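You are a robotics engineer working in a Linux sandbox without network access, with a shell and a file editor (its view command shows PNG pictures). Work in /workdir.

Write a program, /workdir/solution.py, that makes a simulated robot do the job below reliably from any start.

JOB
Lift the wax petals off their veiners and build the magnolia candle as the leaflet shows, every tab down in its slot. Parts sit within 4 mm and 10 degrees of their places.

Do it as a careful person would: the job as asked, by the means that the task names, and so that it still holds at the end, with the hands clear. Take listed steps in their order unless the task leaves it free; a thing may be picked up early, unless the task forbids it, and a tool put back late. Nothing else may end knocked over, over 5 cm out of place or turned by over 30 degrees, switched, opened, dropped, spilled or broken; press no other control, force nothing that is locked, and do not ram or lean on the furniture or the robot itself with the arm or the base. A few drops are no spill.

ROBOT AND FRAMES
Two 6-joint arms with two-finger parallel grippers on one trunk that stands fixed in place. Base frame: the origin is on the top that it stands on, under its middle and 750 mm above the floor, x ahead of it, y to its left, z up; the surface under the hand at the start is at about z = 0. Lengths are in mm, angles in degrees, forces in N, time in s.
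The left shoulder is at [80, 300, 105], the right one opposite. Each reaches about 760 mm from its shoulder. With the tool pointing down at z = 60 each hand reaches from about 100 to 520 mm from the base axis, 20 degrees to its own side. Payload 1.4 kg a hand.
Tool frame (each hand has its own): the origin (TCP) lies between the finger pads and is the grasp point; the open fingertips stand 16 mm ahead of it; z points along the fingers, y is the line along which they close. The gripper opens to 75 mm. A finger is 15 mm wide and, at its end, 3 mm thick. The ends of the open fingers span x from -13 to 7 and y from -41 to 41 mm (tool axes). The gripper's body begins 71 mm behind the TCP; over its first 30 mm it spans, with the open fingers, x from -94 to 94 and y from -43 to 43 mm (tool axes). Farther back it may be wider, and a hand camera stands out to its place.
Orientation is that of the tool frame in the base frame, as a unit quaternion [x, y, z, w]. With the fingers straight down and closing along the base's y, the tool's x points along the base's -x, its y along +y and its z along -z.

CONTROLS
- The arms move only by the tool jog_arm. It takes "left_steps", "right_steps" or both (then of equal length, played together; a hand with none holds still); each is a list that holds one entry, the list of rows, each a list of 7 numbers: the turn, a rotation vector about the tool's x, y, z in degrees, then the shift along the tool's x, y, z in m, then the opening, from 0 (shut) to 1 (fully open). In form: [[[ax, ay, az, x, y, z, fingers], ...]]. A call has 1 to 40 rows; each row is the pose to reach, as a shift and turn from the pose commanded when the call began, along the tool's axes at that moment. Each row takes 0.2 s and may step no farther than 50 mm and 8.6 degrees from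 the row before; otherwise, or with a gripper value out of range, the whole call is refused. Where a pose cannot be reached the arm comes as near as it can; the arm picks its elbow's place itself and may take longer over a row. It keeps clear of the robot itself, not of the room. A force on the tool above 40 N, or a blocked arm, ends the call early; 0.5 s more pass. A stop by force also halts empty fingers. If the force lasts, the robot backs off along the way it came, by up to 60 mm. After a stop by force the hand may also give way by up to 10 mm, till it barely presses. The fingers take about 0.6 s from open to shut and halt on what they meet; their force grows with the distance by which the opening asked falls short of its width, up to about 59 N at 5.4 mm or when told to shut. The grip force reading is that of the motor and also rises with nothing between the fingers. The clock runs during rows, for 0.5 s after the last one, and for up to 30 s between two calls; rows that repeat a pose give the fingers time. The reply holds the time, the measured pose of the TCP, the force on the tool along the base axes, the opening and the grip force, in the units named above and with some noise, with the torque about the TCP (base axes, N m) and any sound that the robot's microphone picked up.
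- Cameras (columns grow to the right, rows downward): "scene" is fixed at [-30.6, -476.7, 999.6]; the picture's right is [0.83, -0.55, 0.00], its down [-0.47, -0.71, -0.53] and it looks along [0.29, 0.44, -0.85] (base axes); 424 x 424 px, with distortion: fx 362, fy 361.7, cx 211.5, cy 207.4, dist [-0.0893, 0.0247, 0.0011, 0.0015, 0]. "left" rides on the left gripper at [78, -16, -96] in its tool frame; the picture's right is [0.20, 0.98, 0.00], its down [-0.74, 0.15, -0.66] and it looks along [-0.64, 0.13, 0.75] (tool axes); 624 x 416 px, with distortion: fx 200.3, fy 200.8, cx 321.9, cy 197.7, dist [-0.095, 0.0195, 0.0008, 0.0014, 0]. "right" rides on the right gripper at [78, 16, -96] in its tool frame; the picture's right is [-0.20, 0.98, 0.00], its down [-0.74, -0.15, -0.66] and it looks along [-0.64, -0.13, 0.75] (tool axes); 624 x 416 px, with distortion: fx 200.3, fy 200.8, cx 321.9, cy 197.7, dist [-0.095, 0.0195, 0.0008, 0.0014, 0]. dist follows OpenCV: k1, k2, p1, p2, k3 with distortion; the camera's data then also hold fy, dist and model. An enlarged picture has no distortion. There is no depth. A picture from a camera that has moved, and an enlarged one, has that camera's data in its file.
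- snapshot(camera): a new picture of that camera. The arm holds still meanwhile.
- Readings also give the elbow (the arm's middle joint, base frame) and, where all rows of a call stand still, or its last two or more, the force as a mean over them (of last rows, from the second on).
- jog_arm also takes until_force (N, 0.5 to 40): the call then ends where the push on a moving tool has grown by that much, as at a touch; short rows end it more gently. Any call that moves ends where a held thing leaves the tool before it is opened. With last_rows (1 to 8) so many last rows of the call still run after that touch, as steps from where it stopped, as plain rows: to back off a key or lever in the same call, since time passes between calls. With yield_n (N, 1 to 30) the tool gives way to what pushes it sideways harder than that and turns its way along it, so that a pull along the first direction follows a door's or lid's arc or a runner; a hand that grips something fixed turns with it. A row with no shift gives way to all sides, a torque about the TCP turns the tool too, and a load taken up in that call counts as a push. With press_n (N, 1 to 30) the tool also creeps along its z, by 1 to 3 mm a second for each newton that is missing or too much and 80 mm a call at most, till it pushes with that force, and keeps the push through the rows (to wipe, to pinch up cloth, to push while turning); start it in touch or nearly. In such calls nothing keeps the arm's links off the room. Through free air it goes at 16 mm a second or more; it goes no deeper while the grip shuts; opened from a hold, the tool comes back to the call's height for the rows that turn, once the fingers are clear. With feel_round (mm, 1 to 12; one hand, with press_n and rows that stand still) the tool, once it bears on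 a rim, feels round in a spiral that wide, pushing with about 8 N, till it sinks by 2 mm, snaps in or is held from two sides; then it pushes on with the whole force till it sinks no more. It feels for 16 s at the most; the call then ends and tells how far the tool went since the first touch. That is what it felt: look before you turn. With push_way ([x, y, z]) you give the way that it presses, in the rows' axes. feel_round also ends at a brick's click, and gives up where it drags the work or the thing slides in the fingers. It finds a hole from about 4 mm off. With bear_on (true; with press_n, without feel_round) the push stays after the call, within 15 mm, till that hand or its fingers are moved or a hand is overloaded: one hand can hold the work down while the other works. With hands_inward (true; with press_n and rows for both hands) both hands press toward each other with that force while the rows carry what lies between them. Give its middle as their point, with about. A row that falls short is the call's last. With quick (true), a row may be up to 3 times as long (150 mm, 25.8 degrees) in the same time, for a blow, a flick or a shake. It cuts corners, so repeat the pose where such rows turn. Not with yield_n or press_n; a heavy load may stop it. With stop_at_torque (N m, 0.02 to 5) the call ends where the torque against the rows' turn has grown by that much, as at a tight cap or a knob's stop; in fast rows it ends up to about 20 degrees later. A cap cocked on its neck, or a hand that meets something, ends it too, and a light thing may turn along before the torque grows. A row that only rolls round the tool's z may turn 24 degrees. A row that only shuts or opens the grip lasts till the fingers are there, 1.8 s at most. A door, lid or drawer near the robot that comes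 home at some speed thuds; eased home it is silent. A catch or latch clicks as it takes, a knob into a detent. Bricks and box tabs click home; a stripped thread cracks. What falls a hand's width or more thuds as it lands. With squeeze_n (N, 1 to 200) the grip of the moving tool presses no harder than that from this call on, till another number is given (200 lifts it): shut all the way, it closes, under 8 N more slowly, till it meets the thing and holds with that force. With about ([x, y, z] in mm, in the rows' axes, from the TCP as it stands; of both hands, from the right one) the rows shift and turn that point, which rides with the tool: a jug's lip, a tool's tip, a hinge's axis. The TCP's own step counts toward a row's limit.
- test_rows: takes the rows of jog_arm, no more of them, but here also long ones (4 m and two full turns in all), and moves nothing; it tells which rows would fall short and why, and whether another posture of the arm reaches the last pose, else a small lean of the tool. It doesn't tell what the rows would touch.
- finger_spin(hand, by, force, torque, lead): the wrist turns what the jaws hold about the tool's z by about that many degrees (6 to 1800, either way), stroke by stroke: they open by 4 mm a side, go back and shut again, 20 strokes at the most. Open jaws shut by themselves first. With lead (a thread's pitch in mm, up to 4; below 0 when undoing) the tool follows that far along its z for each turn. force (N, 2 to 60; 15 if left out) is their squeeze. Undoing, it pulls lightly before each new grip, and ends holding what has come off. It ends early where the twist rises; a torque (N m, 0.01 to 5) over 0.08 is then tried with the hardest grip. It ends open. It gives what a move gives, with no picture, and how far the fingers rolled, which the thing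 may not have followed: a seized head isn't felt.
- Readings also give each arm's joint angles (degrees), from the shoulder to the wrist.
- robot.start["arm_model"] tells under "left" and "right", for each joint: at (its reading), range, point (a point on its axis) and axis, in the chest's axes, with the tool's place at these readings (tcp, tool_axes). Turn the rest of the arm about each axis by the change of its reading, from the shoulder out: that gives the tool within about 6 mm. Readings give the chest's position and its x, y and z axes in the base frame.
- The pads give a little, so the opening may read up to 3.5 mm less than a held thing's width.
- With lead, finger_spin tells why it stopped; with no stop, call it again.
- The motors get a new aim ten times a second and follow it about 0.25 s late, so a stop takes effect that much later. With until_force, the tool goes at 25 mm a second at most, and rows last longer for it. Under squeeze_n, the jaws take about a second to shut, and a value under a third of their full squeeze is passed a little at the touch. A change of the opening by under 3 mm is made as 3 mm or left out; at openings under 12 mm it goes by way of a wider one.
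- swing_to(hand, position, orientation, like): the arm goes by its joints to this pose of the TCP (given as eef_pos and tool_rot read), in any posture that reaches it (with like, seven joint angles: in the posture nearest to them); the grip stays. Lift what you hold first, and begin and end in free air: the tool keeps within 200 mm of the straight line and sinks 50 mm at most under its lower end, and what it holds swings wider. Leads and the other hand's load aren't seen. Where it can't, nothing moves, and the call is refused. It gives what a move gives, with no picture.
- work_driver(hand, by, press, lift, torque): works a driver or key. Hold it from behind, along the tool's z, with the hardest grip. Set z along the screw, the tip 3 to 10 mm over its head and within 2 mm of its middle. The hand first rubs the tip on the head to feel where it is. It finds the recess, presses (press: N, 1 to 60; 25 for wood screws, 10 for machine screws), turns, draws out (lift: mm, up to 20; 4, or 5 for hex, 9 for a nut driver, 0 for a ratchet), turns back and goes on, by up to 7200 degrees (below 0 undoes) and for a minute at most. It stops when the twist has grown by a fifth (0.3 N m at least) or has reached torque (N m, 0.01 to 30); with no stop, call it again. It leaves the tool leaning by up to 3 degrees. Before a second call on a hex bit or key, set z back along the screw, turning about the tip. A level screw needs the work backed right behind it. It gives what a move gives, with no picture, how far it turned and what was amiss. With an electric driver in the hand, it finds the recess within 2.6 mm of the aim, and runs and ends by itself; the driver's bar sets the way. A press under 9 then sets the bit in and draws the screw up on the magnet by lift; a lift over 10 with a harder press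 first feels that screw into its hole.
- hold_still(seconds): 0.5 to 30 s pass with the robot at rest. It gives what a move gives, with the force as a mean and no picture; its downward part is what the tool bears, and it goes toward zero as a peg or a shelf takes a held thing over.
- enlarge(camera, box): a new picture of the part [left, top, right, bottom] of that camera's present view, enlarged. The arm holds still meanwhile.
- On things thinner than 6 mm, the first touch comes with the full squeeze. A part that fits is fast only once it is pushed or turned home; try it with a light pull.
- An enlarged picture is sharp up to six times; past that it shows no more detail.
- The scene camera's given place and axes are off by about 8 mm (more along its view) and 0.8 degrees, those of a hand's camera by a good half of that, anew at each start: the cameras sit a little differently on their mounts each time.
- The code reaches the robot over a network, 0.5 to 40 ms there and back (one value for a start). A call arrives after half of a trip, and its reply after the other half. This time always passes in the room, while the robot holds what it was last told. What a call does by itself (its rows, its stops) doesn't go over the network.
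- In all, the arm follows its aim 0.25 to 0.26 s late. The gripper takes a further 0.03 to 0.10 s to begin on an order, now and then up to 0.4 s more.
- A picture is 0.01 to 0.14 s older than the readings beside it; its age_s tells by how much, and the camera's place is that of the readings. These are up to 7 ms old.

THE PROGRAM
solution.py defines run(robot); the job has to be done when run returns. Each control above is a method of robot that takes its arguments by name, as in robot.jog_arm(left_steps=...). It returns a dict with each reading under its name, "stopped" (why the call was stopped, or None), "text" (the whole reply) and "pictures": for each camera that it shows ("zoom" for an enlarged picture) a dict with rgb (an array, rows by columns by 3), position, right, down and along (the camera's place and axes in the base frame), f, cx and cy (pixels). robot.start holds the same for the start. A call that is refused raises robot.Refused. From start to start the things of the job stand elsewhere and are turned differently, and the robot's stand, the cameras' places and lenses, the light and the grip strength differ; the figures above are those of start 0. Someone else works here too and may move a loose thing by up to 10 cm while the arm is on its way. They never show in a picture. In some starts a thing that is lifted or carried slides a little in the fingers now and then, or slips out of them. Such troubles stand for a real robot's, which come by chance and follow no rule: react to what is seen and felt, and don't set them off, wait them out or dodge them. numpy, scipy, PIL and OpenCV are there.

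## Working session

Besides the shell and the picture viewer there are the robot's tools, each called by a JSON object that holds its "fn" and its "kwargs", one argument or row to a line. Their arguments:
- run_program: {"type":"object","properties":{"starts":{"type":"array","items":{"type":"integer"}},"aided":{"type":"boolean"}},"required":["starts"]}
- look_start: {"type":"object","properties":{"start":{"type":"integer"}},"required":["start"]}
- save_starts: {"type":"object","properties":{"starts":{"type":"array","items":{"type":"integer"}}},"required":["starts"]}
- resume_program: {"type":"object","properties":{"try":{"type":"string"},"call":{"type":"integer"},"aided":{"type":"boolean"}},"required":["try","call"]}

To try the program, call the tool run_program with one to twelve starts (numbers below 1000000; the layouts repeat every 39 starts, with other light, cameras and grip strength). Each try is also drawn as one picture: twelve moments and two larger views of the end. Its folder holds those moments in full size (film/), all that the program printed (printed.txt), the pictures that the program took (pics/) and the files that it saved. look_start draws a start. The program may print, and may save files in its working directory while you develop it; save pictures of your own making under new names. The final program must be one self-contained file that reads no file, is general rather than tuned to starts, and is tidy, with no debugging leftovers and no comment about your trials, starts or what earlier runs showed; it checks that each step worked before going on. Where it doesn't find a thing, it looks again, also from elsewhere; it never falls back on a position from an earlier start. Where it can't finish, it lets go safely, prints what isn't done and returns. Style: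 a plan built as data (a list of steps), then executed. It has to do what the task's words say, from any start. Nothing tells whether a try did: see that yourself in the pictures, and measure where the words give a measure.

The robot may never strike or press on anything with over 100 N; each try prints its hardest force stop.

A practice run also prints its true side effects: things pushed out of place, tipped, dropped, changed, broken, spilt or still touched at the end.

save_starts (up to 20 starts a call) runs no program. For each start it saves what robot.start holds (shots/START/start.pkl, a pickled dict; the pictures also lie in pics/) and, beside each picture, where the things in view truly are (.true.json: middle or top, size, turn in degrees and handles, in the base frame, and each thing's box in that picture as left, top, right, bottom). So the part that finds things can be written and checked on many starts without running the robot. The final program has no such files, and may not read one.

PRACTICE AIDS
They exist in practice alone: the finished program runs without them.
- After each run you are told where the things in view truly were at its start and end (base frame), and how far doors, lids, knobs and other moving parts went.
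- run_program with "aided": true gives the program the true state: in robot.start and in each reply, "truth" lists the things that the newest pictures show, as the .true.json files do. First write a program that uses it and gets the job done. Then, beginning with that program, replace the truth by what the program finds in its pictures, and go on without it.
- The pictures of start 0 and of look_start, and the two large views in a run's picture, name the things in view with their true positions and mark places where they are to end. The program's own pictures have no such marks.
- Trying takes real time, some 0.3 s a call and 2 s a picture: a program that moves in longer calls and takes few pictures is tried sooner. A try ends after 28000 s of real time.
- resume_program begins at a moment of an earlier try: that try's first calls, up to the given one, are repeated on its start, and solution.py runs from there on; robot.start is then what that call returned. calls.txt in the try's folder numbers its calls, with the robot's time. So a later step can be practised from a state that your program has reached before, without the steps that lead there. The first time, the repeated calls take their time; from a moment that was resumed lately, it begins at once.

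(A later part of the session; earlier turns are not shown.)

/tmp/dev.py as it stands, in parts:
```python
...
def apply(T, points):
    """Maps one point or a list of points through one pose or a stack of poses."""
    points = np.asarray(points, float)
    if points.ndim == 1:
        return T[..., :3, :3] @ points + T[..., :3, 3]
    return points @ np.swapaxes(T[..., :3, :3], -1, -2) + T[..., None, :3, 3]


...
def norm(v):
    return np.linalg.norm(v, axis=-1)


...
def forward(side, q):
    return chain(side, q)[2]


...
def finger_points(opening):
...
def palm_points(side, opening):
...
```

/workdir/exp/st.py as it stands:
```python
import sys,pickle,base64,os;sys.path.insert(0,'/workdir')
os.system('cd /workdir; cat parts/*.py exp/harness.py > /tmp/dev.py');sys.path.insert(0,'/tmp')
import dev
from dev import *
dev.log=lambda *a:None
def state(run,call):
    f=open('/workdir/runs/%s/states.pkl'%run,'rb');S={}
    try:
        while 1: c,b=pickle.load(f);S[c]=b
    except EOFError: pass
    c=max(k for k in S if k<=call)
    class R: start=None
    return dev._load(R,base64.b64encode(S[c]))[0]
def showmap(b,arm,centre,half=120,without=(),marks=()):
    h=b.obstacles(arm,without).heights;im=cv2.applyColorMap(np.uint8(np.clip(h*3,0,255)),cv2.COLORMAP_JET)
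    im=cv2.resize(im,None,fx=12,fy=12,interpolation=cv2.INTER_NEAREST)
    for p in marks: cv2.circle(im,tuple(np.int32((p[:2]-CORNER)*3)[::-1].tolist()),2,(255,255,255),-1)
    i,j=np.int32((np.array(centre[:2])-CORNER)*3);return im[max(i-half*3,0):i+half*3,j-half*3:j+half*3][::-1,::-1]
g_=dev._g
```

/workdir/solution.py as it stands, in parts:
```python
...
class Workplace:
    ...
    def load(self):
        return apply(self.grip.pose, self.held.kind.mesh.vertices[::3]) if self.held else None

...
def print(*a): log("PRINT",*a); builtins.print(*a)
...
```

```bash
cd /workdir/exp && sed -n '/^def run/,$p' ../runs/028_start0/solution.py | tail -32; python3 - <<'EOF'
import pickle
for f in ('body2.pkl','../runs/028_start0/body.pkl'):
    d=pickle.load(open(f,'rb'));print(type(d),len(d),d[0])
EOF
```

```text
def run(robot):
    builder = Builder(robot)
    for done, step in enumerate(PLAN):
        if not carry_out(builder, step):
            carry_out(builder, Step("back off", Builder.back_off))
            carry_out(builder, PLAN[-1])
            print("Not done: " + "; ".join(step.name for step in PLAN[done:-1]))
            return
    print("The magnolia candle is built.")
def run(robot):
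    import pickle,re
    b=Builder(robot);b.fold_arms();arm=b.arms[0];r=np.random.default_rng(0);out=[]
    arm.follow([np.array([-20,0,80,70,0,0.])])
    while len(out)<1200:
        p=np.array([r.uniform(70,300),r.uniform(-150,520),r.uniform(15,130)])
        if min(norm(p[:2]-[60,300])-20,norm(p[:2]))>r.uniform(150,260): continue
        T=pose(rot('z',r.uniform(0,360))@rot('y',r.uniform(0,45))@DOWN@rot('z',r.uniform(0,360)),p)
        q=inverse(1,T);hi=inverse(1,raised(T,100))
        if margin(q)<3 or margin(hi)<3 or abs(q[0])>125: continue
        mid=np.r_[hi[0],0,80,70,0,hi[5]/2]
        Q=np.r_[np.linspace(arm.command,mid,7)[1:],np.linspace(mid,hi,11)[1:],np.linspace(hi,q,13)[1:]]
        tw=to_twist(inv(forward(1,arm.command))@forward(1,Q));o=r.choice([.3,.7,.9])
        try: t=robot.test_rows(left_steps=[np.c_[np.degrees(tw[:,:3]),tw[:,3:]/1000,np.full(len(Q),o)].tolist()])['text']
        except robot.Refused as e: t='REF'+str(e)
        out.append((Q,o,t))
    pickle.dump(out,open('body.pkl','wb'))
    for x in out[:6]: print(x[2][:500])
<class 'tuple'> 2 [(array([-50.46149451, -10.95273856,  93.46178148,  67.04516671,
         3.18412948,  38.52792065]), np.float64(0.9)), (array([-50.46149451, -14.60365141,  97.94904197,  66.06022228,
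         4.24550598,  41.49160685]), np.float64(0.9)), (array([-50.46149451, -18.25456427, 102.43630247,  65.07527786,
         5.30688247,  44.45529305]), np.float64(0.9)), (array([-50.46149451, -21.90547712, 106.92356296,  64.09033343,
         6.36825897,  47.41897926]), np.float64(0.9)), (array([-50.46149451, -25.55638997, 111.41082345,  63.105389  ,
         7.42963546,  50.38266546]), np.float64(0.9)), (array([-50.46149451, -29.20730283, 115.89808395,  62.12044457,
         8.49101196,  53.34635166]), np.float64(0.9)), (array([-50.46149451, -32.85821568, 120.38534444,  61.13550014,
         9.55238845,  56.31003787]), np.float64(0.9)), (array([-50.46149451, -36.50912853, 124.87260493,  60.15055571,
        10.61376495,  59.27372407]), np.float64(0.9)), (array([-50.46149451, -36.68210649, 126.84454982,  58.35158878,
        10.61376495,  59.27372407]), np.float64(0.9)), (array([-50.46149451, -36.85508444, 128.81649471,  56.55262185,
        10.61376495,  59.27372407]), np.float64(0.9)), (array([-50.46149451, -37.02806239, 130.7884396 ,  54.75365491,
        10.61376495,  59.27372407]), np.float64(0.9)), (array([-50.46149451, -37.20104035, 132.76038448,  52.95468798,
        10.61376495,  59.27372407]), np.float64(0.9)), (array([-50.46149451, -37.3740183 , 134.73232937,  51.15572105,
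        10.61376495,  59.27372407]), np.float64(0.9)), (array([-50.46149451, -37.54699625, 136.70427426,  49.35675411,
        10.61376495,  59.27372407]), np.float64(0.9)), (array([-50.46149451, -37.71997421, 138.67621914,  47.55778718,
        10.61376495,  59.27372407]), np.float64(0.9)), (array([-50.46149451, -37.89295216, 140.64816403,  45.75882025,
        10.61376495,  59.27372407]), np.float64(0.9)), (array([-50.46149451, -38.06593012, 142.62010892,  43.95985331,
        10.61376495,  59.27372407]), np.float64(0.9)), (array([-50.46149451, -38.23890807, 144.5920538 ,  42.16088638,
        10.61376495,  59.27372407]), np.float64(0.9)), (array([-50.46149451, -38.41188602, 146.56399869,  40.36191945,
        10.61376495,  59.27372407]), np.float64(0.9)), (array([-50.46149451, -38.58486398, 148.53594358,  38.56295251,
        10.61376495,  59.27372407]), np.float64(0.9)), (array([ 4.51135041e+01, -4.61717646e+00,  9.17076007e+01,  7.15275477e+01,
       -2.63040404e-02,  5.38572314e+01]), np.float64(0.9)), (array([ 4.51135041e+01, -6.15623528e+00,  9.56101343e+01,  7.20367302e+01,
       -3.50720539e-02,  5.80000953e+01]), np.float64(0.9)), (array([ 4.51135041e+01, -7.69529410e+00,  9.95126679e+01,  7.25459128e+01,
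       -4.38400674e-02,  6.21429593e+01]), np.float64(0.9)), (array([ 4.51135041e+01, -9.23435292e+00,  1.03415201e+02,  7.30550953e+01,
       -5.26080808e-02,  6.62858232e+01]), np.float64(0.9)), (array([ 4.51135041e+01, -1.07734117e+01,  1.07317735e+02,  7.35642779e+01,
       -6.13760943e-02,  7.04286872e+01]), np.float64(0.9)), (array([ 4.51135041e+01, -1.23124706e+01,  1.11220269e+02,  7.40734604e+01,
       -7.01441078e-02,  7.45715511e+01]), np.float64(0.9)), (array([ 4.51135041e+01, -1.38515294e+01,  1.15122802e+02,  7.45826430e+01,
       -7.89121213e-02,  7.87144151e+01]), np.float64(0.9)), (array([ 4.51135041e+01, -1.53905882e+01,  1.19025336e+02,  7.50918256e+01,
       -8.76801347e-02,  8.28572790e+01]), np.float64(0.9)), (array([ 4.51135041e+01, -1.49688782e+01,  1.20656442e+02,  7.30390095e+01,
       -8.76801347e-02,  8.28572790e+01]), np.float64(0.9)), (array([ 4.51135041e+01, -1.45471682e+01,  1.22287548e+02,  7.09861935e+01,
       -8.76801347e-02,  8.28572790e+01]), np.float64(0.9)), (array([ 4.51135041e+01, -1.41254582e+01,  1.23918654e+02,  6.89333775e+01,
       -8.76801347e-02,  8.28572790e+01]), np.float64(0.9)), (array([ 4.51135041e+01, -1.37037482e+01,  1.25549760e+02,  6.68805615e+01,
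       -8.76801347e-02,  8.28572790e+01]), np.float64(0.9)), (array([ 4.51135041e+01, -1.32820382e+01,  1.27180866e+02,  6.48277455e+01,
       -8.76801347e-02,  8.28572790e+01]), np.float64(0.9)), (array([ 4.51135041e+01, -1.28603282e+01,  1.28811972e+02,  6.27749295e+01,
       -8.76801347e-02,  8.28572790e+01]), np.float64(0.9)), (array([ 4.51135041e+01, -1.24386182e+01,  1.30443078e+02,  6.07221135e+01,
       -8.76801347e-02,  8.28572790e+01]), np.float64(0.9)), (array([ 4.51135041e+01, -1.20169082e+01,  1.32074184e+02,  5.86692975e+01,
       -8.76801347e-02,  8.28572790e+01]), np.float64(0.9)), (array([ 4.51135041e+01, -1.15951982e+01,  1.33705290e+02,  5.66164815e+01,
       -8.76801347e-02,  8.28572790e+01]), np.float64(0.9)), (array([ 4.51135041e+01, -1.11734882e+01,  1.35336396e+02,  5.45636654e+01,
       -8.76801347e-02,  8.28572790e+01]), np.float64(0.9)), (array([ 4.51135041e+01, -1.07517782e+01,  1.36967502e+02,  5.25108494e+01,
       -8.76801347e-02,  8.28572790e+01]), np.float64(0.9)), (array([ 4.51135041e+01, -1.03300682e+01,  1.38598608e+02,  5.04580334e+01,
       -8.76801347e-02,  8.28572790e+01]), np.float64(0.9)), (array([36.20580464, -2.42900885, 89.22304655, 72.41797844,  0.54138107,
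        3.10941067]), np.float64(0.9)), (array([36.20580464, -3.23867847, 92.2973954 , 73.22397125,  0.72184143,
        3.3485961 ]), np.float64(0.9)), (array([36.20580464, -4.04834809, 95.37174425, 74.02996406,  0.90230179,
        3.58778154]), np.float64(0.9)), (array([36.20580464, -4.8580177 , 98.4460931 , 74.83595687,  1.08276215,
        3.82696697]), np.float64(0.9)), (array([ 36.20580464,  -5.66768732, 101.52044195,  75.64194968,
         1.26322251,   4.06615241]), np.float64(0.9)), (array([ 36.20580464,  -6.47735694, 104.5947908 ,  76.4479425 ,
         1.44368286,   4.30533784]), np.float64(0.9)), (array([ 36.20580464,  -7.28702656, 107.66913965,  77.25393531,
         1.62414322,   4.54452328]), np.float64(0.9)), (array([ 36.20580464,  -8.09669617, 110.7434885 ,  78.05992812,
         1.80460358,   4.78370872]), np.float64(0.9)), (array([ 36.20580464,  -7.74378769, 112.37071589,  76.07979226,
         1.80460358,   4.78370872]), np.float64(0.9)), (array([ 36.20580464,  -7.39087921, 113.99794327,  74.09965639,
         1.80460358,   4.78370872]), np.float64(0.9)), (array([ 36.20580464,  -7.03797073, 115.62517066,  72.11952053,
         1.80460358,   4.78370872]), np.float64(0.9)), (array([ 36.20580464,  -6.68506225, 117.25239804,  70.13938466,
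         1.80460358,   4.78370872]), np.float64(0.9)), (array([ 36.20580464,  -6.33215377, 118.87962543,  68.1592488 ,
         1.80460358,   4.78370872]), np.float64(0.9)), (array([ 36.20580464,  -5.97924529, 120.50685281,  66.17911293,
         1.80460358,   4.78370872]), np.float64(0.9)), (array([ 36.20580464,  -5.62633681, 122.1340802 ,  64.19897707,
         1.80460358,   4.78370872]), np.float64(0.9)), (array([ 36.20580464,  -5.27342833, 123.76130758,  62.2188412 ,
         1.80460358,   4.78370872]), np.float64(0.9)), (array([ 36.20580464,  -4.92051985, 125.38853497,  60.23870534,
         1.80460358,   4.78370872]), np.float64(0.9)), (array([ 36.20580464,  -4.56761137, 127.01576235,  58.25856947,
         1.80460358,   4.78370872]), np.float64(0.9)), (array([ 36.20580464,  -4.21470289, 128.64298974,  56.27843361,
         1.80460358,   4.78370872]), np.float64(0.9)), (array([ 36.20580464,  -3.86179441, 130.27021712,  54.29829774,
         1.80460358,   4.78370872]), np.float64(0.9)), (array([-47.51423231, -11.43178988,  96.54704457,  72.39970946,
         5.11652351,  67.32746618]), np.float64(0.7)), (array([-47.51423231, -15.2423865 , 102.06272609,  73.19961261,
         6.82203135,  72.50650204]), np.float64(0.7)), (array([-47.51423231, -19.05298313, 107.57840761,  73.99951576,
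         8.52753919,  77.6855379 ]), np.float64(0.7)), (array([-47.51423231, -22.86357976, 113.09408914,  74.79941891,
        10.23304703,  82.86457376]), np.float64(0.7)), (array([-47.51423231, -26.67417638, 118.60977066,  75.59932207,
        11.93855486,  88.04360962]), np.float64(0.7)), (array([-47.51423231, -30.48477301, 124.12545218,  76.39922522,
        13.6440627 ,  93.22264548]), np.float64(0.7)), (array([-47.51423231, -34.29536963, 129.6411337 ,  77.19912837,
        15.34957054,  98.40168134]), np.float64(0.7)), (array([-47.51423231, -38.10596626, 135.15681523,  77.99903152,
        17.05507838, 103.5807172 ]), np.float64(0.7)), (array([-47.51423231, -37.86196398, 136.98455941,  75.92728506,
        17.05507838, 103.5807172 ]), np.float64(0.7)), (array([-94.92258356,  -3.47911744,  86.00702199,  73.91713972,
         1.97647113,  50.95107364]), np.float64(0.3)), (array([-94.92258356,  -4.63882325,  88.00936265,  75.22285296,
         2.63529483,  54.87038699]), np.float64(0.3)), (array([-94.92258356,  -5.79852906,  90.01170331,  76.5285662 ,
         3.29411854,  58.78970035]), np.float64(0.3)), (array([-94.92258356,  -6.95823488,  92.01404397,  77.83427943,
         3.95294225,  62.70901371]), np.float64(0.3)), (array([-94.92258356,  -8.11794069,  94.01638464,  79.13999267,
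         4.61176596,  66.62832706]), np.float64(0.3)), (array([-94.92258356,  -9.2776465 ,  96.0187253 ,  80.44570591,
         5.27058967,  70.54764042]), np.float64(0.3)), (array([-94.92258356, -10.43735231,  98.02106596,  81.75141915,
         5.92941338,  74.46695378]), np.float64(0.3)), (array([-94.92258356, -11.59705813, 100.02340662,  83.05713239,
         6.58823709,  78.38626713]), np.float64(0.3)), (array([-94.92258356, -11.72615309, 102.03325501,  81.17637897,
         6.58823709,  78.38626713]), np.float64(0.3)), (array([-94.92258356, -11.85524805, 104.0431034 ,  79.29562554,
         6.58823709,  78.38626713]), np.float64(0.3)), (array([-94.92258356, -11.98434302, 106.05295178,  77.41487212,
         6.58823709,  78.38626713]), np.float64(0.3)), (array([-94.92258356, -12.11343798, 108.06280017,  75.5341187 ,
         6.58823709,  78.38626713]), np.float64(0.3)), (array([-94.92258356, -12.24253295, 110.07264856,  73.65336527,
         6.58823709,  78.38626713]), np.float64(0.3)), (array([-94.92258356, -12.37162791, 112.08249695,  71.77261185,
         6.58823709,  78.38626713]), np.float64(0.3)), (array([-94.92258356, -12.50072287, 114.09234533,  69.89185843,
         6.58823709,  78.38626713]), np.float64(0.3)), (array([-94.92258356, -12.62981784, 116.10219372,  68.011105  ,
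         6.58823709,  78.38626713]), np.float64(0.3)), (array([-94.92258356, -12.7589128 , 118.11204211,  66.13035158,
         6.58823709,  78.38626713]), np.float64(0.3)), (array([-94.92258356, -12.88800776, 120.12189049,  64.24959815,
         6.58823709,  78.38626713]), np.float64(0.3)), (array([-94.92258356, -13.01710273, 122.13173888,  62.36884473,
         6.58823709,  78.38626713]), np.float64(0.3)), (array([-94.92258356, -13.14619769, 124.14158727,  60.48809131,
         6.58823709,  78.38626713]), np.float64(0.3)), (array([-79.62006435,   1.14822069,  88.5554774 ,  58.11467274,
        -0.92623863, -73.8600417 ]), np.float64(0.7)), (array([-79.62006435,   1.53096092,  91.40730321,  54.15289699,
        -1.23498485, -79.54158337]), np.float64(0.7)), (array([-79.62006435,   1.91370115,  94.25912901,  50.19112123,
        -1.54373106, -85.22312504]), np.float64(0.7)), (array([-79.62006435,   2.29644139,  97.11095481,  46.22934548,
        -1.85247727, -90.90466671]), np.float64(0.7)), (array([-79.62006435,   2.67918162,  99.96278061,  42.26756973,
        -2.16122348, -96.58620838]), np.float64(0.7)), (array([ -79.62006435,    3.06192185,  102.81460641,   38.30579397,
         -2.46996969, -102.26775004]), np.float64(0.7)), (array([ -79.62006435,    3.44466208,  105.66643221,   34.34401822,
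         -2.7787159 , -107.94929171]), np.float64(0.7)), (array([ -79.62006435,    3.82740231,  108.51825802,   30.38224247,
         -3.08746211, -113.63083338]), np.float64(0.7)), (array([ -79.62006435,    4.46744218,  109.81315333,   28.44730728,
         -3.08746211, -113.63083338]), np.float64(0.7)), (array([ -79.62006435,    5.10748205,  111.10804865,   26.5123721 ,
         -3.08746211, -113.63083338]), np.float64(0.7)), (array([ -79.62006435,    5.74752191,  112.40294396,   24.57743692,
         -3.08746211, -113.63083338]), np.float64(0.7)), (array([ -79.62006435,    6.38756178,  113.69783928,   22.64250173,
         -3.08746211, -113.63083338]), np.float64(0.7)), (array([ -79.62006435,    7.02760165,  114.9927346 ,   20.70756655,
         -3.08746211, -113.63083338]), np.float64(0.7)), (array([ -79.62006435,    7.66764152,  116.28762991,   18.77263136,
         -3.08746211, -113.63083338]), np.float64(0.7)), (array([ -79.62006435,    8.30768139,  117.58252523,   16.83769618,
         -3.08746211, -113.63083338]), np.float64(0.7)), (array([ -79.62006435,    8.94772126,  118.87742054,   14.90276099,
         -3.08746211, -113.63083338]), np.float64(0.7)), (array([ -79.62006435,    9.58776113,  120.17231586,   12.96782581,
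         -3.08746211, -113.63083338]), np.float64(0.7)), (array([ -79.62006435,   10.22780099,  121.46721118,   11.03289062,
         -3.08746211, -113.63083338]), np.float64(0.7)), (array([ -79.62006435,   10.86784086,  122.76210649,    9.09795544,
         -3.08746211, -113.63083338]), np.float64(0.7)), (array([ -79.62006435,   11.50788073,  124.05700181,    7.16302026,
         -3.08746211, -113.63083338]), np.float64(0.7)), (array([ 27.94310348, -11.733116  ,  91.76406065,  73.09331421,
        -2.16958298, -37.23138818]), np.float64(0.7)), (array([ 27.94310348, -15.64415467,  95.6854142 ,  74.12441895,
< truncated lines 139-21132 >
..., np.float64(0.7)), (array([-93.29719296, -11.99417342, 129.70839125,  82.41270932,
        38.22322858,  -5.03323074]), np.float64(0.7)), (array([-93.26264582,  -1.08609123,  87.51596436,  63.96990138,
         1.25997729,  36.15622107]), np.float64(0.3)), (array([-93.26264582,  -1.44812164,  90.02128581,  61.95986851,
         1.67996972,  38.93746884]), np.float64(0.3)), (array([-93.26264582,  -1.81015205,  92.52660726,  59.94983563,
         2.09996215,  41.71871662]), np.float64(0.3)), (array([-93.26264582,  -2.17218246,  95.03192871,  57.93980276,
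         2.51995458,  44.49996439]), np.float64(0.3)), (array([-93.26264582,  -2.53421287,  97.53725017,  55.92976989,
         2.93994701,  47.28121217]), np.float64(0.3)), (array([-93.26264582,  -2.89624328, 100.04257162,  53.91973701,
         3.35993944,  50.06245994]), np.float64(0.3)), (array([-93.26264582,  -3.25827369, 102.54789307,  51.90970414,
         3.77993187,  52.84370771]), np.float64(0.3)), (array([-93.26264582,  -3.6203041 , 105.05321452,  49.89967126,
         4.1999243 ,  55.62495549]), np.float64(0.3)), (array([-83.64018416,   6.77651377,  73.28643637,  73.79422548,
         1.40261762,  10.77305764]), np.float64(0.9)), (array([-83.64018416,   9.03535169,  71.04858183,  75.05896731,
         1.87015683,  11.60175438]), np.float64(0.9)), (array([-83.64018416,  11.29418962,  68.81072728,  76.32370913,
         2.33769603,  12.43045112]), np.float64(0.9)), (array([-83.64018416,  13.55302754,  66.57287274,  77.58845096,
         2.80523524,  13.25914786]), np.float64(0.9)), (array([-83.64018416,  15.81186547,  64.3350182 ,  78.85319279,
         3.27277445,  14.0878446 ]), np.float64(0.9)), (array([-83.64018416,  18.07070339,  62.09716366,  80.11793461,
         3.74031365,  14.91654135]), np.float64(0.9)), (array([-83.64018416,  20.32954131,  59.85930911,  81.38267644,
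         4.20785286,  15.74523809]), np.float64(0.9)), (array([-83.64018416,  22.58837924,  57.62145457,  82.64741827,
         4.67539206,  16.57393483]), np.float64(0.9)), (array([-83.64018416,  22.18526384,  60.11771704,  80.55427119,
         4.67539206,  16.57393483]), np.float64(0.9)), (array([-83.64018416,  21.78214845,  62.6139795 ,  78.46112412,
         4.67539206,  16.57393483]), np.float64(0.9)), (array([-83.64018416,  21.37903306,  65.11024197,  76.36797704,
         4.67539206,  16.57393483]), np.float64(0.9)), (array([-83.64018416,  20.97591767,  67.60650444,  74.27482997,
         4.67539206,  16.57393483]), np.float64(0.9)), (array([-83.64018416,  20.57280228,  70.10276691,  72.18168289,
         4.67539206,  16.57393483]), np.float64(0.9)), (array([-83.64018416,  20.16968688,  72.59902937,  70.08853581,
         4.67539206,  16.57393483]), np.float64(0.9)), (array([-83.64018416,  19.76657149,  75.09529184,  67.99538874,
         4.67539206,  16.57393483]), np.float64(0.9)), (array([-83.64018416,  19.3634561 ,  77.59155431,  65.90224166,
         4.67539206,  16.57393483]), np.float64(0.9)), (array([-83.64018416,  18.96034071,  80.08781678,  63.80909459,
         4.67539206,  16.57393483]), np.float64(0.9)), (array([-83.64018416,  18.55722532,  82.58407924,  61.71594751,
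         4.67539206,  16.57393483]), np.float64(0.9)), (array([-83.64018416,  18.15410992,  85.08034171,  59.62280044,
         4.67539206,  16.57393483]), np.float64(0.9)), (array([-83.64018416,  17.75099453,  87.57660418,  57.52965336,
         4.67539206,  16.57393483]), np.float64(0.9)), (array([ 92.28378476,  -5.89921278,  92.79546251,  72.02697163,
        -0.23515037, -34.68927047]), np.float64(0.9)), (array([ 92.28378476,  -7.86561704,  97.06061668,  72.70262885,
        -0.31353382, -37.35767589]), np.float64(0.9)), (array([ 92.28378476,  -9.83202131, 101.32577085,  73.37828606,
        -0.39191728, -40.02608131]), np.float64(0.9)), (array([ 92.28378476, -11.79842557, 105.59092502,  74.05394327,
        -0.47030073, -42.69448673]), np.float64(0.9)), (array([ 92.28378476, -13.76482983, 109.85607919,  74.72960048,
        -0.54868419, -45.36289215]), np.float64(0.9)), (array([ 92.28378476, -15.73123409, 114.12123336,  75.40525769,
        -0.62706764, -48.03129757]), np.float64(0.9)), (array([ 92.28378476, -17.69763835, 118.38638753,  76.0809149 ,
        -0.7054511 , -50.69970299]), np.float64(0.9)), (array([ 92.28378476, -19.66404261, 122.6515417 ,  76.75657212,
        -0.78383455, -53.36810841]), np.float64(0.9)), (array([ 92.28378476, -19.24450403, 124.31380782,  74.67476742,
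        -0.78383455, -53.36810841]), np.float64(0.9)), (array([ 92.28378476, -18.82496545, 125.97607394,  72.59296272,
        -0.78383455, -53.36810841]), np.float64(0.9)), (array([ 92.28378476, -18.40542688, 127.63834006,  70.51115803,
        -0.78383455, -53.36810841]), np.float64(0.9)), (array([ 92.28378476, -17.9858883 , 129.30060617,  68.42935333,
        -0.78383455, -53.36810841]), np.float64(0.9)), (array([ 92.28378476, -17.56634972, 130.96287229,  66.34754864,
        -0.78383455, -53.36810841]), np.float64(0.9)), (array([ 92.28378476, -17.14681114, 132.62513841,  64.26574394,
        -0.78383455, -53.36810841]), np.float64(0.9)), (array([ 92.28378476, -16.72727256, 134.28740452,  62.18393925,
        -0.78383455, -53.36810841]), np.float64(0.9)), (array([ 92.28378476, -16.30773398, 135.94967064,  60.10213455,
        -0.78383455, -53.36810841]), np.float64(0.9)), (array([ 92.28378476, -15.8881954 , 137.61193676,  58.02032985,
        -0.78383455, -53.36810841]), np.float64(0.9)), (array([ 92.28378476, -15.46865682, 139.27420287,  55.93852516,
        -0.78383455, -53.36810841]), np.float64(0.9)), (array([ 92.28378476, -15.04911825, 140.93646899,  53.85672046,
        -0.78383455, -53.36810841]), np.float64(0.9)), (array([ 5.10374545, -8.94753653, 93.3399235 , 73.02489441, -2.27010307,
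       16.61972479]), np.float64(0.7)), (array([  5.10374545, -11.93004871,  97.78656466,  74.03319255,
        -3.02680409,  17.89816515]), np.float64(0.7)), (array([  5.10374545, -14.91256089, 102.23320583,  75.04149069,
        -3.78350511,  19.17660552]), np.float64(0.7)), (array([  5.10374545, -17.89507306, 106.679847  ,  76.04978883,
        -4.54020614,  20.45504589]), np.float64(0.7)), (array([  5.10374545, -20.87758524, 111.12648816,  77.05808697,
        -5.29690716,  21.73348626]), np.float64(0.7)), (array([  5.10374545, -23.86009742, 115.57312933,  78.06638511,
        -6.05360818,  23.01192663]), np.float64(0.7)), (array([  5.10374545, -26.8426096 , 120.01977049,  79.07468324,
        -6.8103092 ,  24.290367  ]), np.float64(0.7)), (array([  5.10374545, -29.82512177, 124.46641166,  80.08298138,
        -7.56701023,  25.56880736]), np.float64(0.7)), (array([  5.10374545, -29.72730797, 126.3272572 ,  78.12432204,
        -7.56701023,  25.56880736]), np.float64(0.7)), (array([  5.10374545, -29.62949416, 128.18810274,  76.16566269,
        -7.56701023,  25.56880736]), np.float64(0.7)), (array([  5.10374545, -29.53168035, 130.04894827,  74.20700335,
        -7.56701023,  25.56880736]), np.float64(0.7)), (array([  5.10374545, -29.43386654, 131.90979381,  72.248344  ,
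        -7.56701023,  25.56880736]), np.float64(0.7)), (array([  5.10374545, -29.33605273, 133.77063935,  70.28968466,
        -7.56701023,  25.56880736]), np.float64(0.7)), (array([53.42696414, -6.68065921, 91.34820509, 73.86300906, -2.88778834,
        1.90774103]), np.float64(0.9)), (array([53.42696414, -8.90754562, 95.13094011, 75.15067875, -3.85038446,
        2.05449034]), np.float64(0.9)), (array([ 53.42696414, -11.13443202,  98.91367514,  76.43834843,
        -4.81298057,   2.20123965]), np.float64(0.9)), (array([ 53.42696414, -13.36131843, 102.69641017,  77.72601812,
        -5.77557669,   2.34798896]), np.float64(0.9)), (array([ 53.42696414, -15.58820483, 106.4791452 ,  79.0136878 ,
        -6.7381728 ,   2.49473827]), np.float64(0.9)), (array([ 53.42696414, -17.81509124, 110.26188023,  80.30135749,
        -7.70076892,   2.64148758]), np.float64(0.9)), (array([ 53.42696414, -20.04197764, 114.04461526,  81.58902718,
        -8.66336503,   2.78823689]), np.float64(0.9)), (array([ 53.42696414, -22.26886405, 117.82735028,  82.87669686,
        -9.62596115,   2.9349862 ]), np.float64(0.9)), (array([ 53.42696414, -22.14543556, 119.66162702,  80.91899164,
        -9.62596115,   2.9349862 ]), np.float64(0.9)), (array([ 53.42696414, -22.02200708, 121.49590376,  78.96128642,
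        -9.62596115,   2.9349862 ]), np.float64(0.9)), (array([ 53.42696414, -21.8985786 , 123.3301805 ,  77.0035812 ,
        -9.62596115,   2.9349862 ]), np.float64(0.9)), (array([ 53.42696414, -21.77515011, 125.16445724,  75.04587597,
        -9.62596115,   2.9349862 ]), np.float64(0.9)), (array([ 53.42696414, -21.65172163, 126.99873398,  73.08817075,
        -9.62596115,   2.9349862 ]), np.float64(0.9)), (array([ 53.42696414, -21.52829315, 128.83301072,  71.13046553,
        -9.62596115,   2.9349862 ]), np.float64(0.9)), (array([ 53.42696414, -21.40486466, 130.66728746,  69.17276031,
        -9.62596115,   2.9349862 ]), np.float64(0.9)), (array([ 53.42696414, -21.28143618, 132.5015642 ,  67.21505508,
        -9.62596115,   2.9349862 ]), np.float64(0.9)), (array([-81.97407427,   1.02311477,  83.11009218,  71.95591655,
        10.73675212, -61.84103231]), np.float64(0.3)), (array([-81.97407427,   1.36415302,  84.14678957,  72.60788873,
        14.3156695 , -66.59803479]), np.float64(0.3)), (array([-81.97407427,   1.70519128,  85.18348697,  73.25986092,
        17.89458687, -71.35503728]), np.float64(0.3)), (array([-81.97407427,   2.04622954,  86.22018436,  73.9118331 ,
        21.47350424, -76.11203977]), np.float64(0.3)), (array([-81.97407427,   2.38726779,  87.25688175,  74.56380528,
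        25.05242162, -80.86904225]), np.float64(0.3)), (array([-81.97407427,   2.72830605,  88.29357915,  75.21577747,
        28.63133899, -85.62604474]), np.float64(0.3)), (array([-81.97407427,   3.06934431,  89.33027654,  75.86774965,
        32.21025637, -90.38304722]), np.float64(0.3)), (array([-81.97407427,   3.41038256,  90.36697393,  76.51972183,
        35.78917374, -95.14004971]), np.float64(0.3)), (array([-81.97407427,   3.45569923,  92.22467405,  74.61670505,
        35.78917374, -95.14004971]), np.float64(0.3)), (array([-81.97407427,   3.50101589,  94.08237416,  72.71368827,
        35.78917374, -95.14004971]), np.float64(0.3)), (array([-81.97407427,   3.54633256,  95.94007427,  70.81067149,
        35.78917374, -95.14004971]), np.float64(0.3)), (array([-81.97407427,   3.59164923,  97.79777439,  68.90765471,
        35.78917374, -95.14004971]), np.float64(0.3)), (array([-81.97407427,   3.6369659 ,  99.6554745 ,  67.00463793,
        35.78917374, -95.14004971]), np.float64(0.3)), (array([-81.97407427,   3.68228256, 101.51317461,  65.10162115,
        35.78917374, -95.14004971]), np.float64(0.3)), (array([-81.97407427,   3.72759923, 103.37087473,  63.19860437,
        35.78917374, -95.14004971]), np.float64(0.3)), (array([-81.97407427,   3.7729159 , 105.22857484,  61.29558759,
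        35.78917374, -95.14004971]), np.float64(0.3)), (array([-81.97407427,   3.81823256, 107.08627495,  59.39257081,
        35.78917374, -95.14004971]), np.float64(0.3)), (array([-81.97407427,   3.86354923, 108.94397507,  57.48955403,
        35.78917374, -95.14004971]), np.float64(0.3)), (array([-81.97407427,   3.9088659 , 110.80167518,  55.58653725,
        35.78917374, -95.14004971]), np.float64(0.3)), (array([-81.97407427,   3.95418256, 112.6593753 ,  53.68352047,
        35.78917374, -95.14004971]), np.float64(0.3))]
<class 'list'> 1200 (array([[-2.53769158e+01,  7.07027852e-01,  7.93750000e+01,
         6.94282447e+01, -5.41666667e-01,  5.42281034e+00],
       [-3.03938315e+01,  5.65622282e-01,  7.95000000e+01,
         6.95425957e+01, -4.33333333e-01,  1.02656207e+01],
       [-3.54107473e+01,  4.24216711e-01,  7.96250000e+01,
         6.96569468e+01, -3.25000000e-01,  1.51084310e+01],
       [-4.04276630e+01,  2.82811141e-01,  7.97500000e+01,
         6.97712979e+01, -2.16666667e-01,  1.99512414e+01],
       [-4.54445788e+01,  1.41405570e-01,  7.98750000e+01,
         6.98856489e+01, -1.08333333e-01,  2.47940517e+01],
       [-5.04614945e+01,  0.00000000e+00,  8.00000000e+01,
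         7.00000000e+01,  0.00000000e+00,  2.96368620e+01],
       [-5.04614945e+01, -3.65091285e+00,  8.44872605e+01,
         6.90150556e+01,  1.06137649e+00,  3.26005482e+01],
       [-5.04614945e+01, -7.30182571e+00,  8.89745210e+01,
         6.80301111e+01,  2.12275299e+00,  3.55642344e+01],
       [-5.04614945e+01, -1.09527386e+01,  9.34617815e+01,
         6.70451667e+01,  3.18412948e+00,  3.85279206e+01],
       [-5.04614945e+01, -1.46036514e+01,  9.79490420e+01,
         6.60602223e+01,  4.24550598e+00,  4.14916068e+01],
       [-5.04614945e+01, -1.82545643e+01,  1.02436302e+02,
         6.50752779e+01,  5.30688247e+00,  4.44552931e+01],
       [-5.04614945e+01, -2.19054771e+01,  1.06923563e+02,
         6.40903334e+01,  6.36825897e+00,  4.74189793e+01],
       [-5.04614945e+01, -2.55563900e+01,  1.11410823e+02,
         6.31053890e+01,  7.42963546e+00,  5.03826655e+01],
       [-5.04614945e+01, -2.92073028e+01,  1.15898084e+02,
         6.21204446e+01,  8.49101196e+00,  5.33463517e+01],
       [-5.04614945e+01, -3.28582157e+01,  1.20385344e+02,
         6.11355001e+01,  9.55238845e+00,  5.63100379e+01],
       [-5.04614945e+01, -3.65091285e+01,  1.24872605e+02,
         6.01505557e+01,  1.06137649e+01,  5.92737241e+01],
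       [-5.04614945e+01, -3.66821065e+01,  1.26844550e+02,
         5.83515888e+01,  1.06137649e+01,  5.92737241e+01],
       [-5.04614945e+01, -3.68550844e+01,  1.28816495e+02,
         5.65526218e+01,  1.06137649e+01,  5.92737241e+01],
       [-5.04614945e+01, -3.70280624e+01,  1.30788440e+02,
         5.47536549e+01,  1.06137649e+01,  5.92737241e+01],
       [-5.04614945e+01, -3.72010403e+01,  1.32760384e+02,
         5.29546880e+01,  1.06137649e+01,  5.92737241e+01],
       [-5.04614945e+01, -3.73740183e+01,  1.34732329e+02,
         5.11557210e+01,  1.06137649e+01,  5.92737241e+01],
       [-5.04614945e+01, -3.75469963e+01,  1.36704274e+02,
         4.93567541e+01,  1.06137649e+01,  5.92737241e+01],
       [-5.04614945e+01, -3.77199742e+01,  1.38676219e+02,
         4.75577872e+01,  1.06137649e+01,  5.92737241e+01],
       [-5.04614945e+01, -3.78929522e+01,  1.40648164e+02,
         4.57588202e+01,  1.06137649e+01,  5.92737241e+01],
       [-5.04614945e+01, -3.80659301e+01,  1.42620109e+02,
         4.39598533e+01,  1.06137649e+01,  5.92737241e+01],
       [-5.04614945e+01, -3.82389081e+01,  1.44592054e+02,
         4.21608864e+01,  1.06137649e+01,  5.92737241e+01],
       [-5.04614945e+01, -3.84118860e+01,  1.46563999e+02,
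         4.03619194e+01,  1.06137649e+01,  5.92737241e+01],
       [-5.04614945e+01, -3.85848640e+01,  1.48535944e+02,
         3.85629525e+01,  1.06137649e+01,  5.92737241e+01]]), np.float64(0.9), 'every row is in reach')
```

```bash
cd /workdir/exp && cat > q9.py <<'EOF'
from st import *
import pickle
A,B=pickle.load(open('body2.pkl','rb'))
for name,S in (('A',A),('B',B)):
    out=[]
    for q,o in S:
        P=apply(forward(1,q),np.r_[palm_points(1,o*75),finger_points(o*75)])
        d=np.where(P[:,2]<165,norm(P[:,:2]-[60,300]),999).min();e=np.where(P[:,2]<130,norm(P[:,:2]),999).min()
        out.append((d,e))
    out=np.array(out);print(name,len(out),'shoulder',np.histogram(out[out[:,1]>90,0],[0,50,60,70,75,80,85,90,95,100,110,130,2000])[0],'trunk',np.histogram(out[out[:,0]>110,1],[0,40,50,60,70,80,90,100,2000])[0])
EOF
python3 q9.py | cut -c1-250
```

```text
A 21201 shoulder [   84   109   233   160   172   162   181   217   230   582  1384 16117] trunk [  198   167   215   300   314   337   293 17208]Traceback (most recent call last):
  File "/workdir/exp/q9.py", line 6, in <module>
    for q,o in S:
        ^^^
ValueError: too many values to unpack (expected 2)
```

```bash
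cd /workdir/exp && sed -i 's/for q,o in S:/for q,o,*_ in S:/' q9.py && python3 q9.py | cut -c1-250; python3 - <<'EOF' | cut -c1-200
import pickle,collections,re
A,B=pickle.load(open('body2.pkl','rb'));print(collections.Counter(re.sub(r'[\d.]+','#',str(b[2:]))[:90] for b in B).most_common(5))
EOF
```

```text
A 21201 shoulder [   84   109   233   160   172   162   181   217   230   582  1384 16117] trunk [  198   167   215   300   314   337   293 17208]
B 274 shoulder [63 23 19  4  5  2  5  3  3  8  4 81] trunk [31 11  1  3  2  3  1 84]
[('(#, #)', 274)]
```

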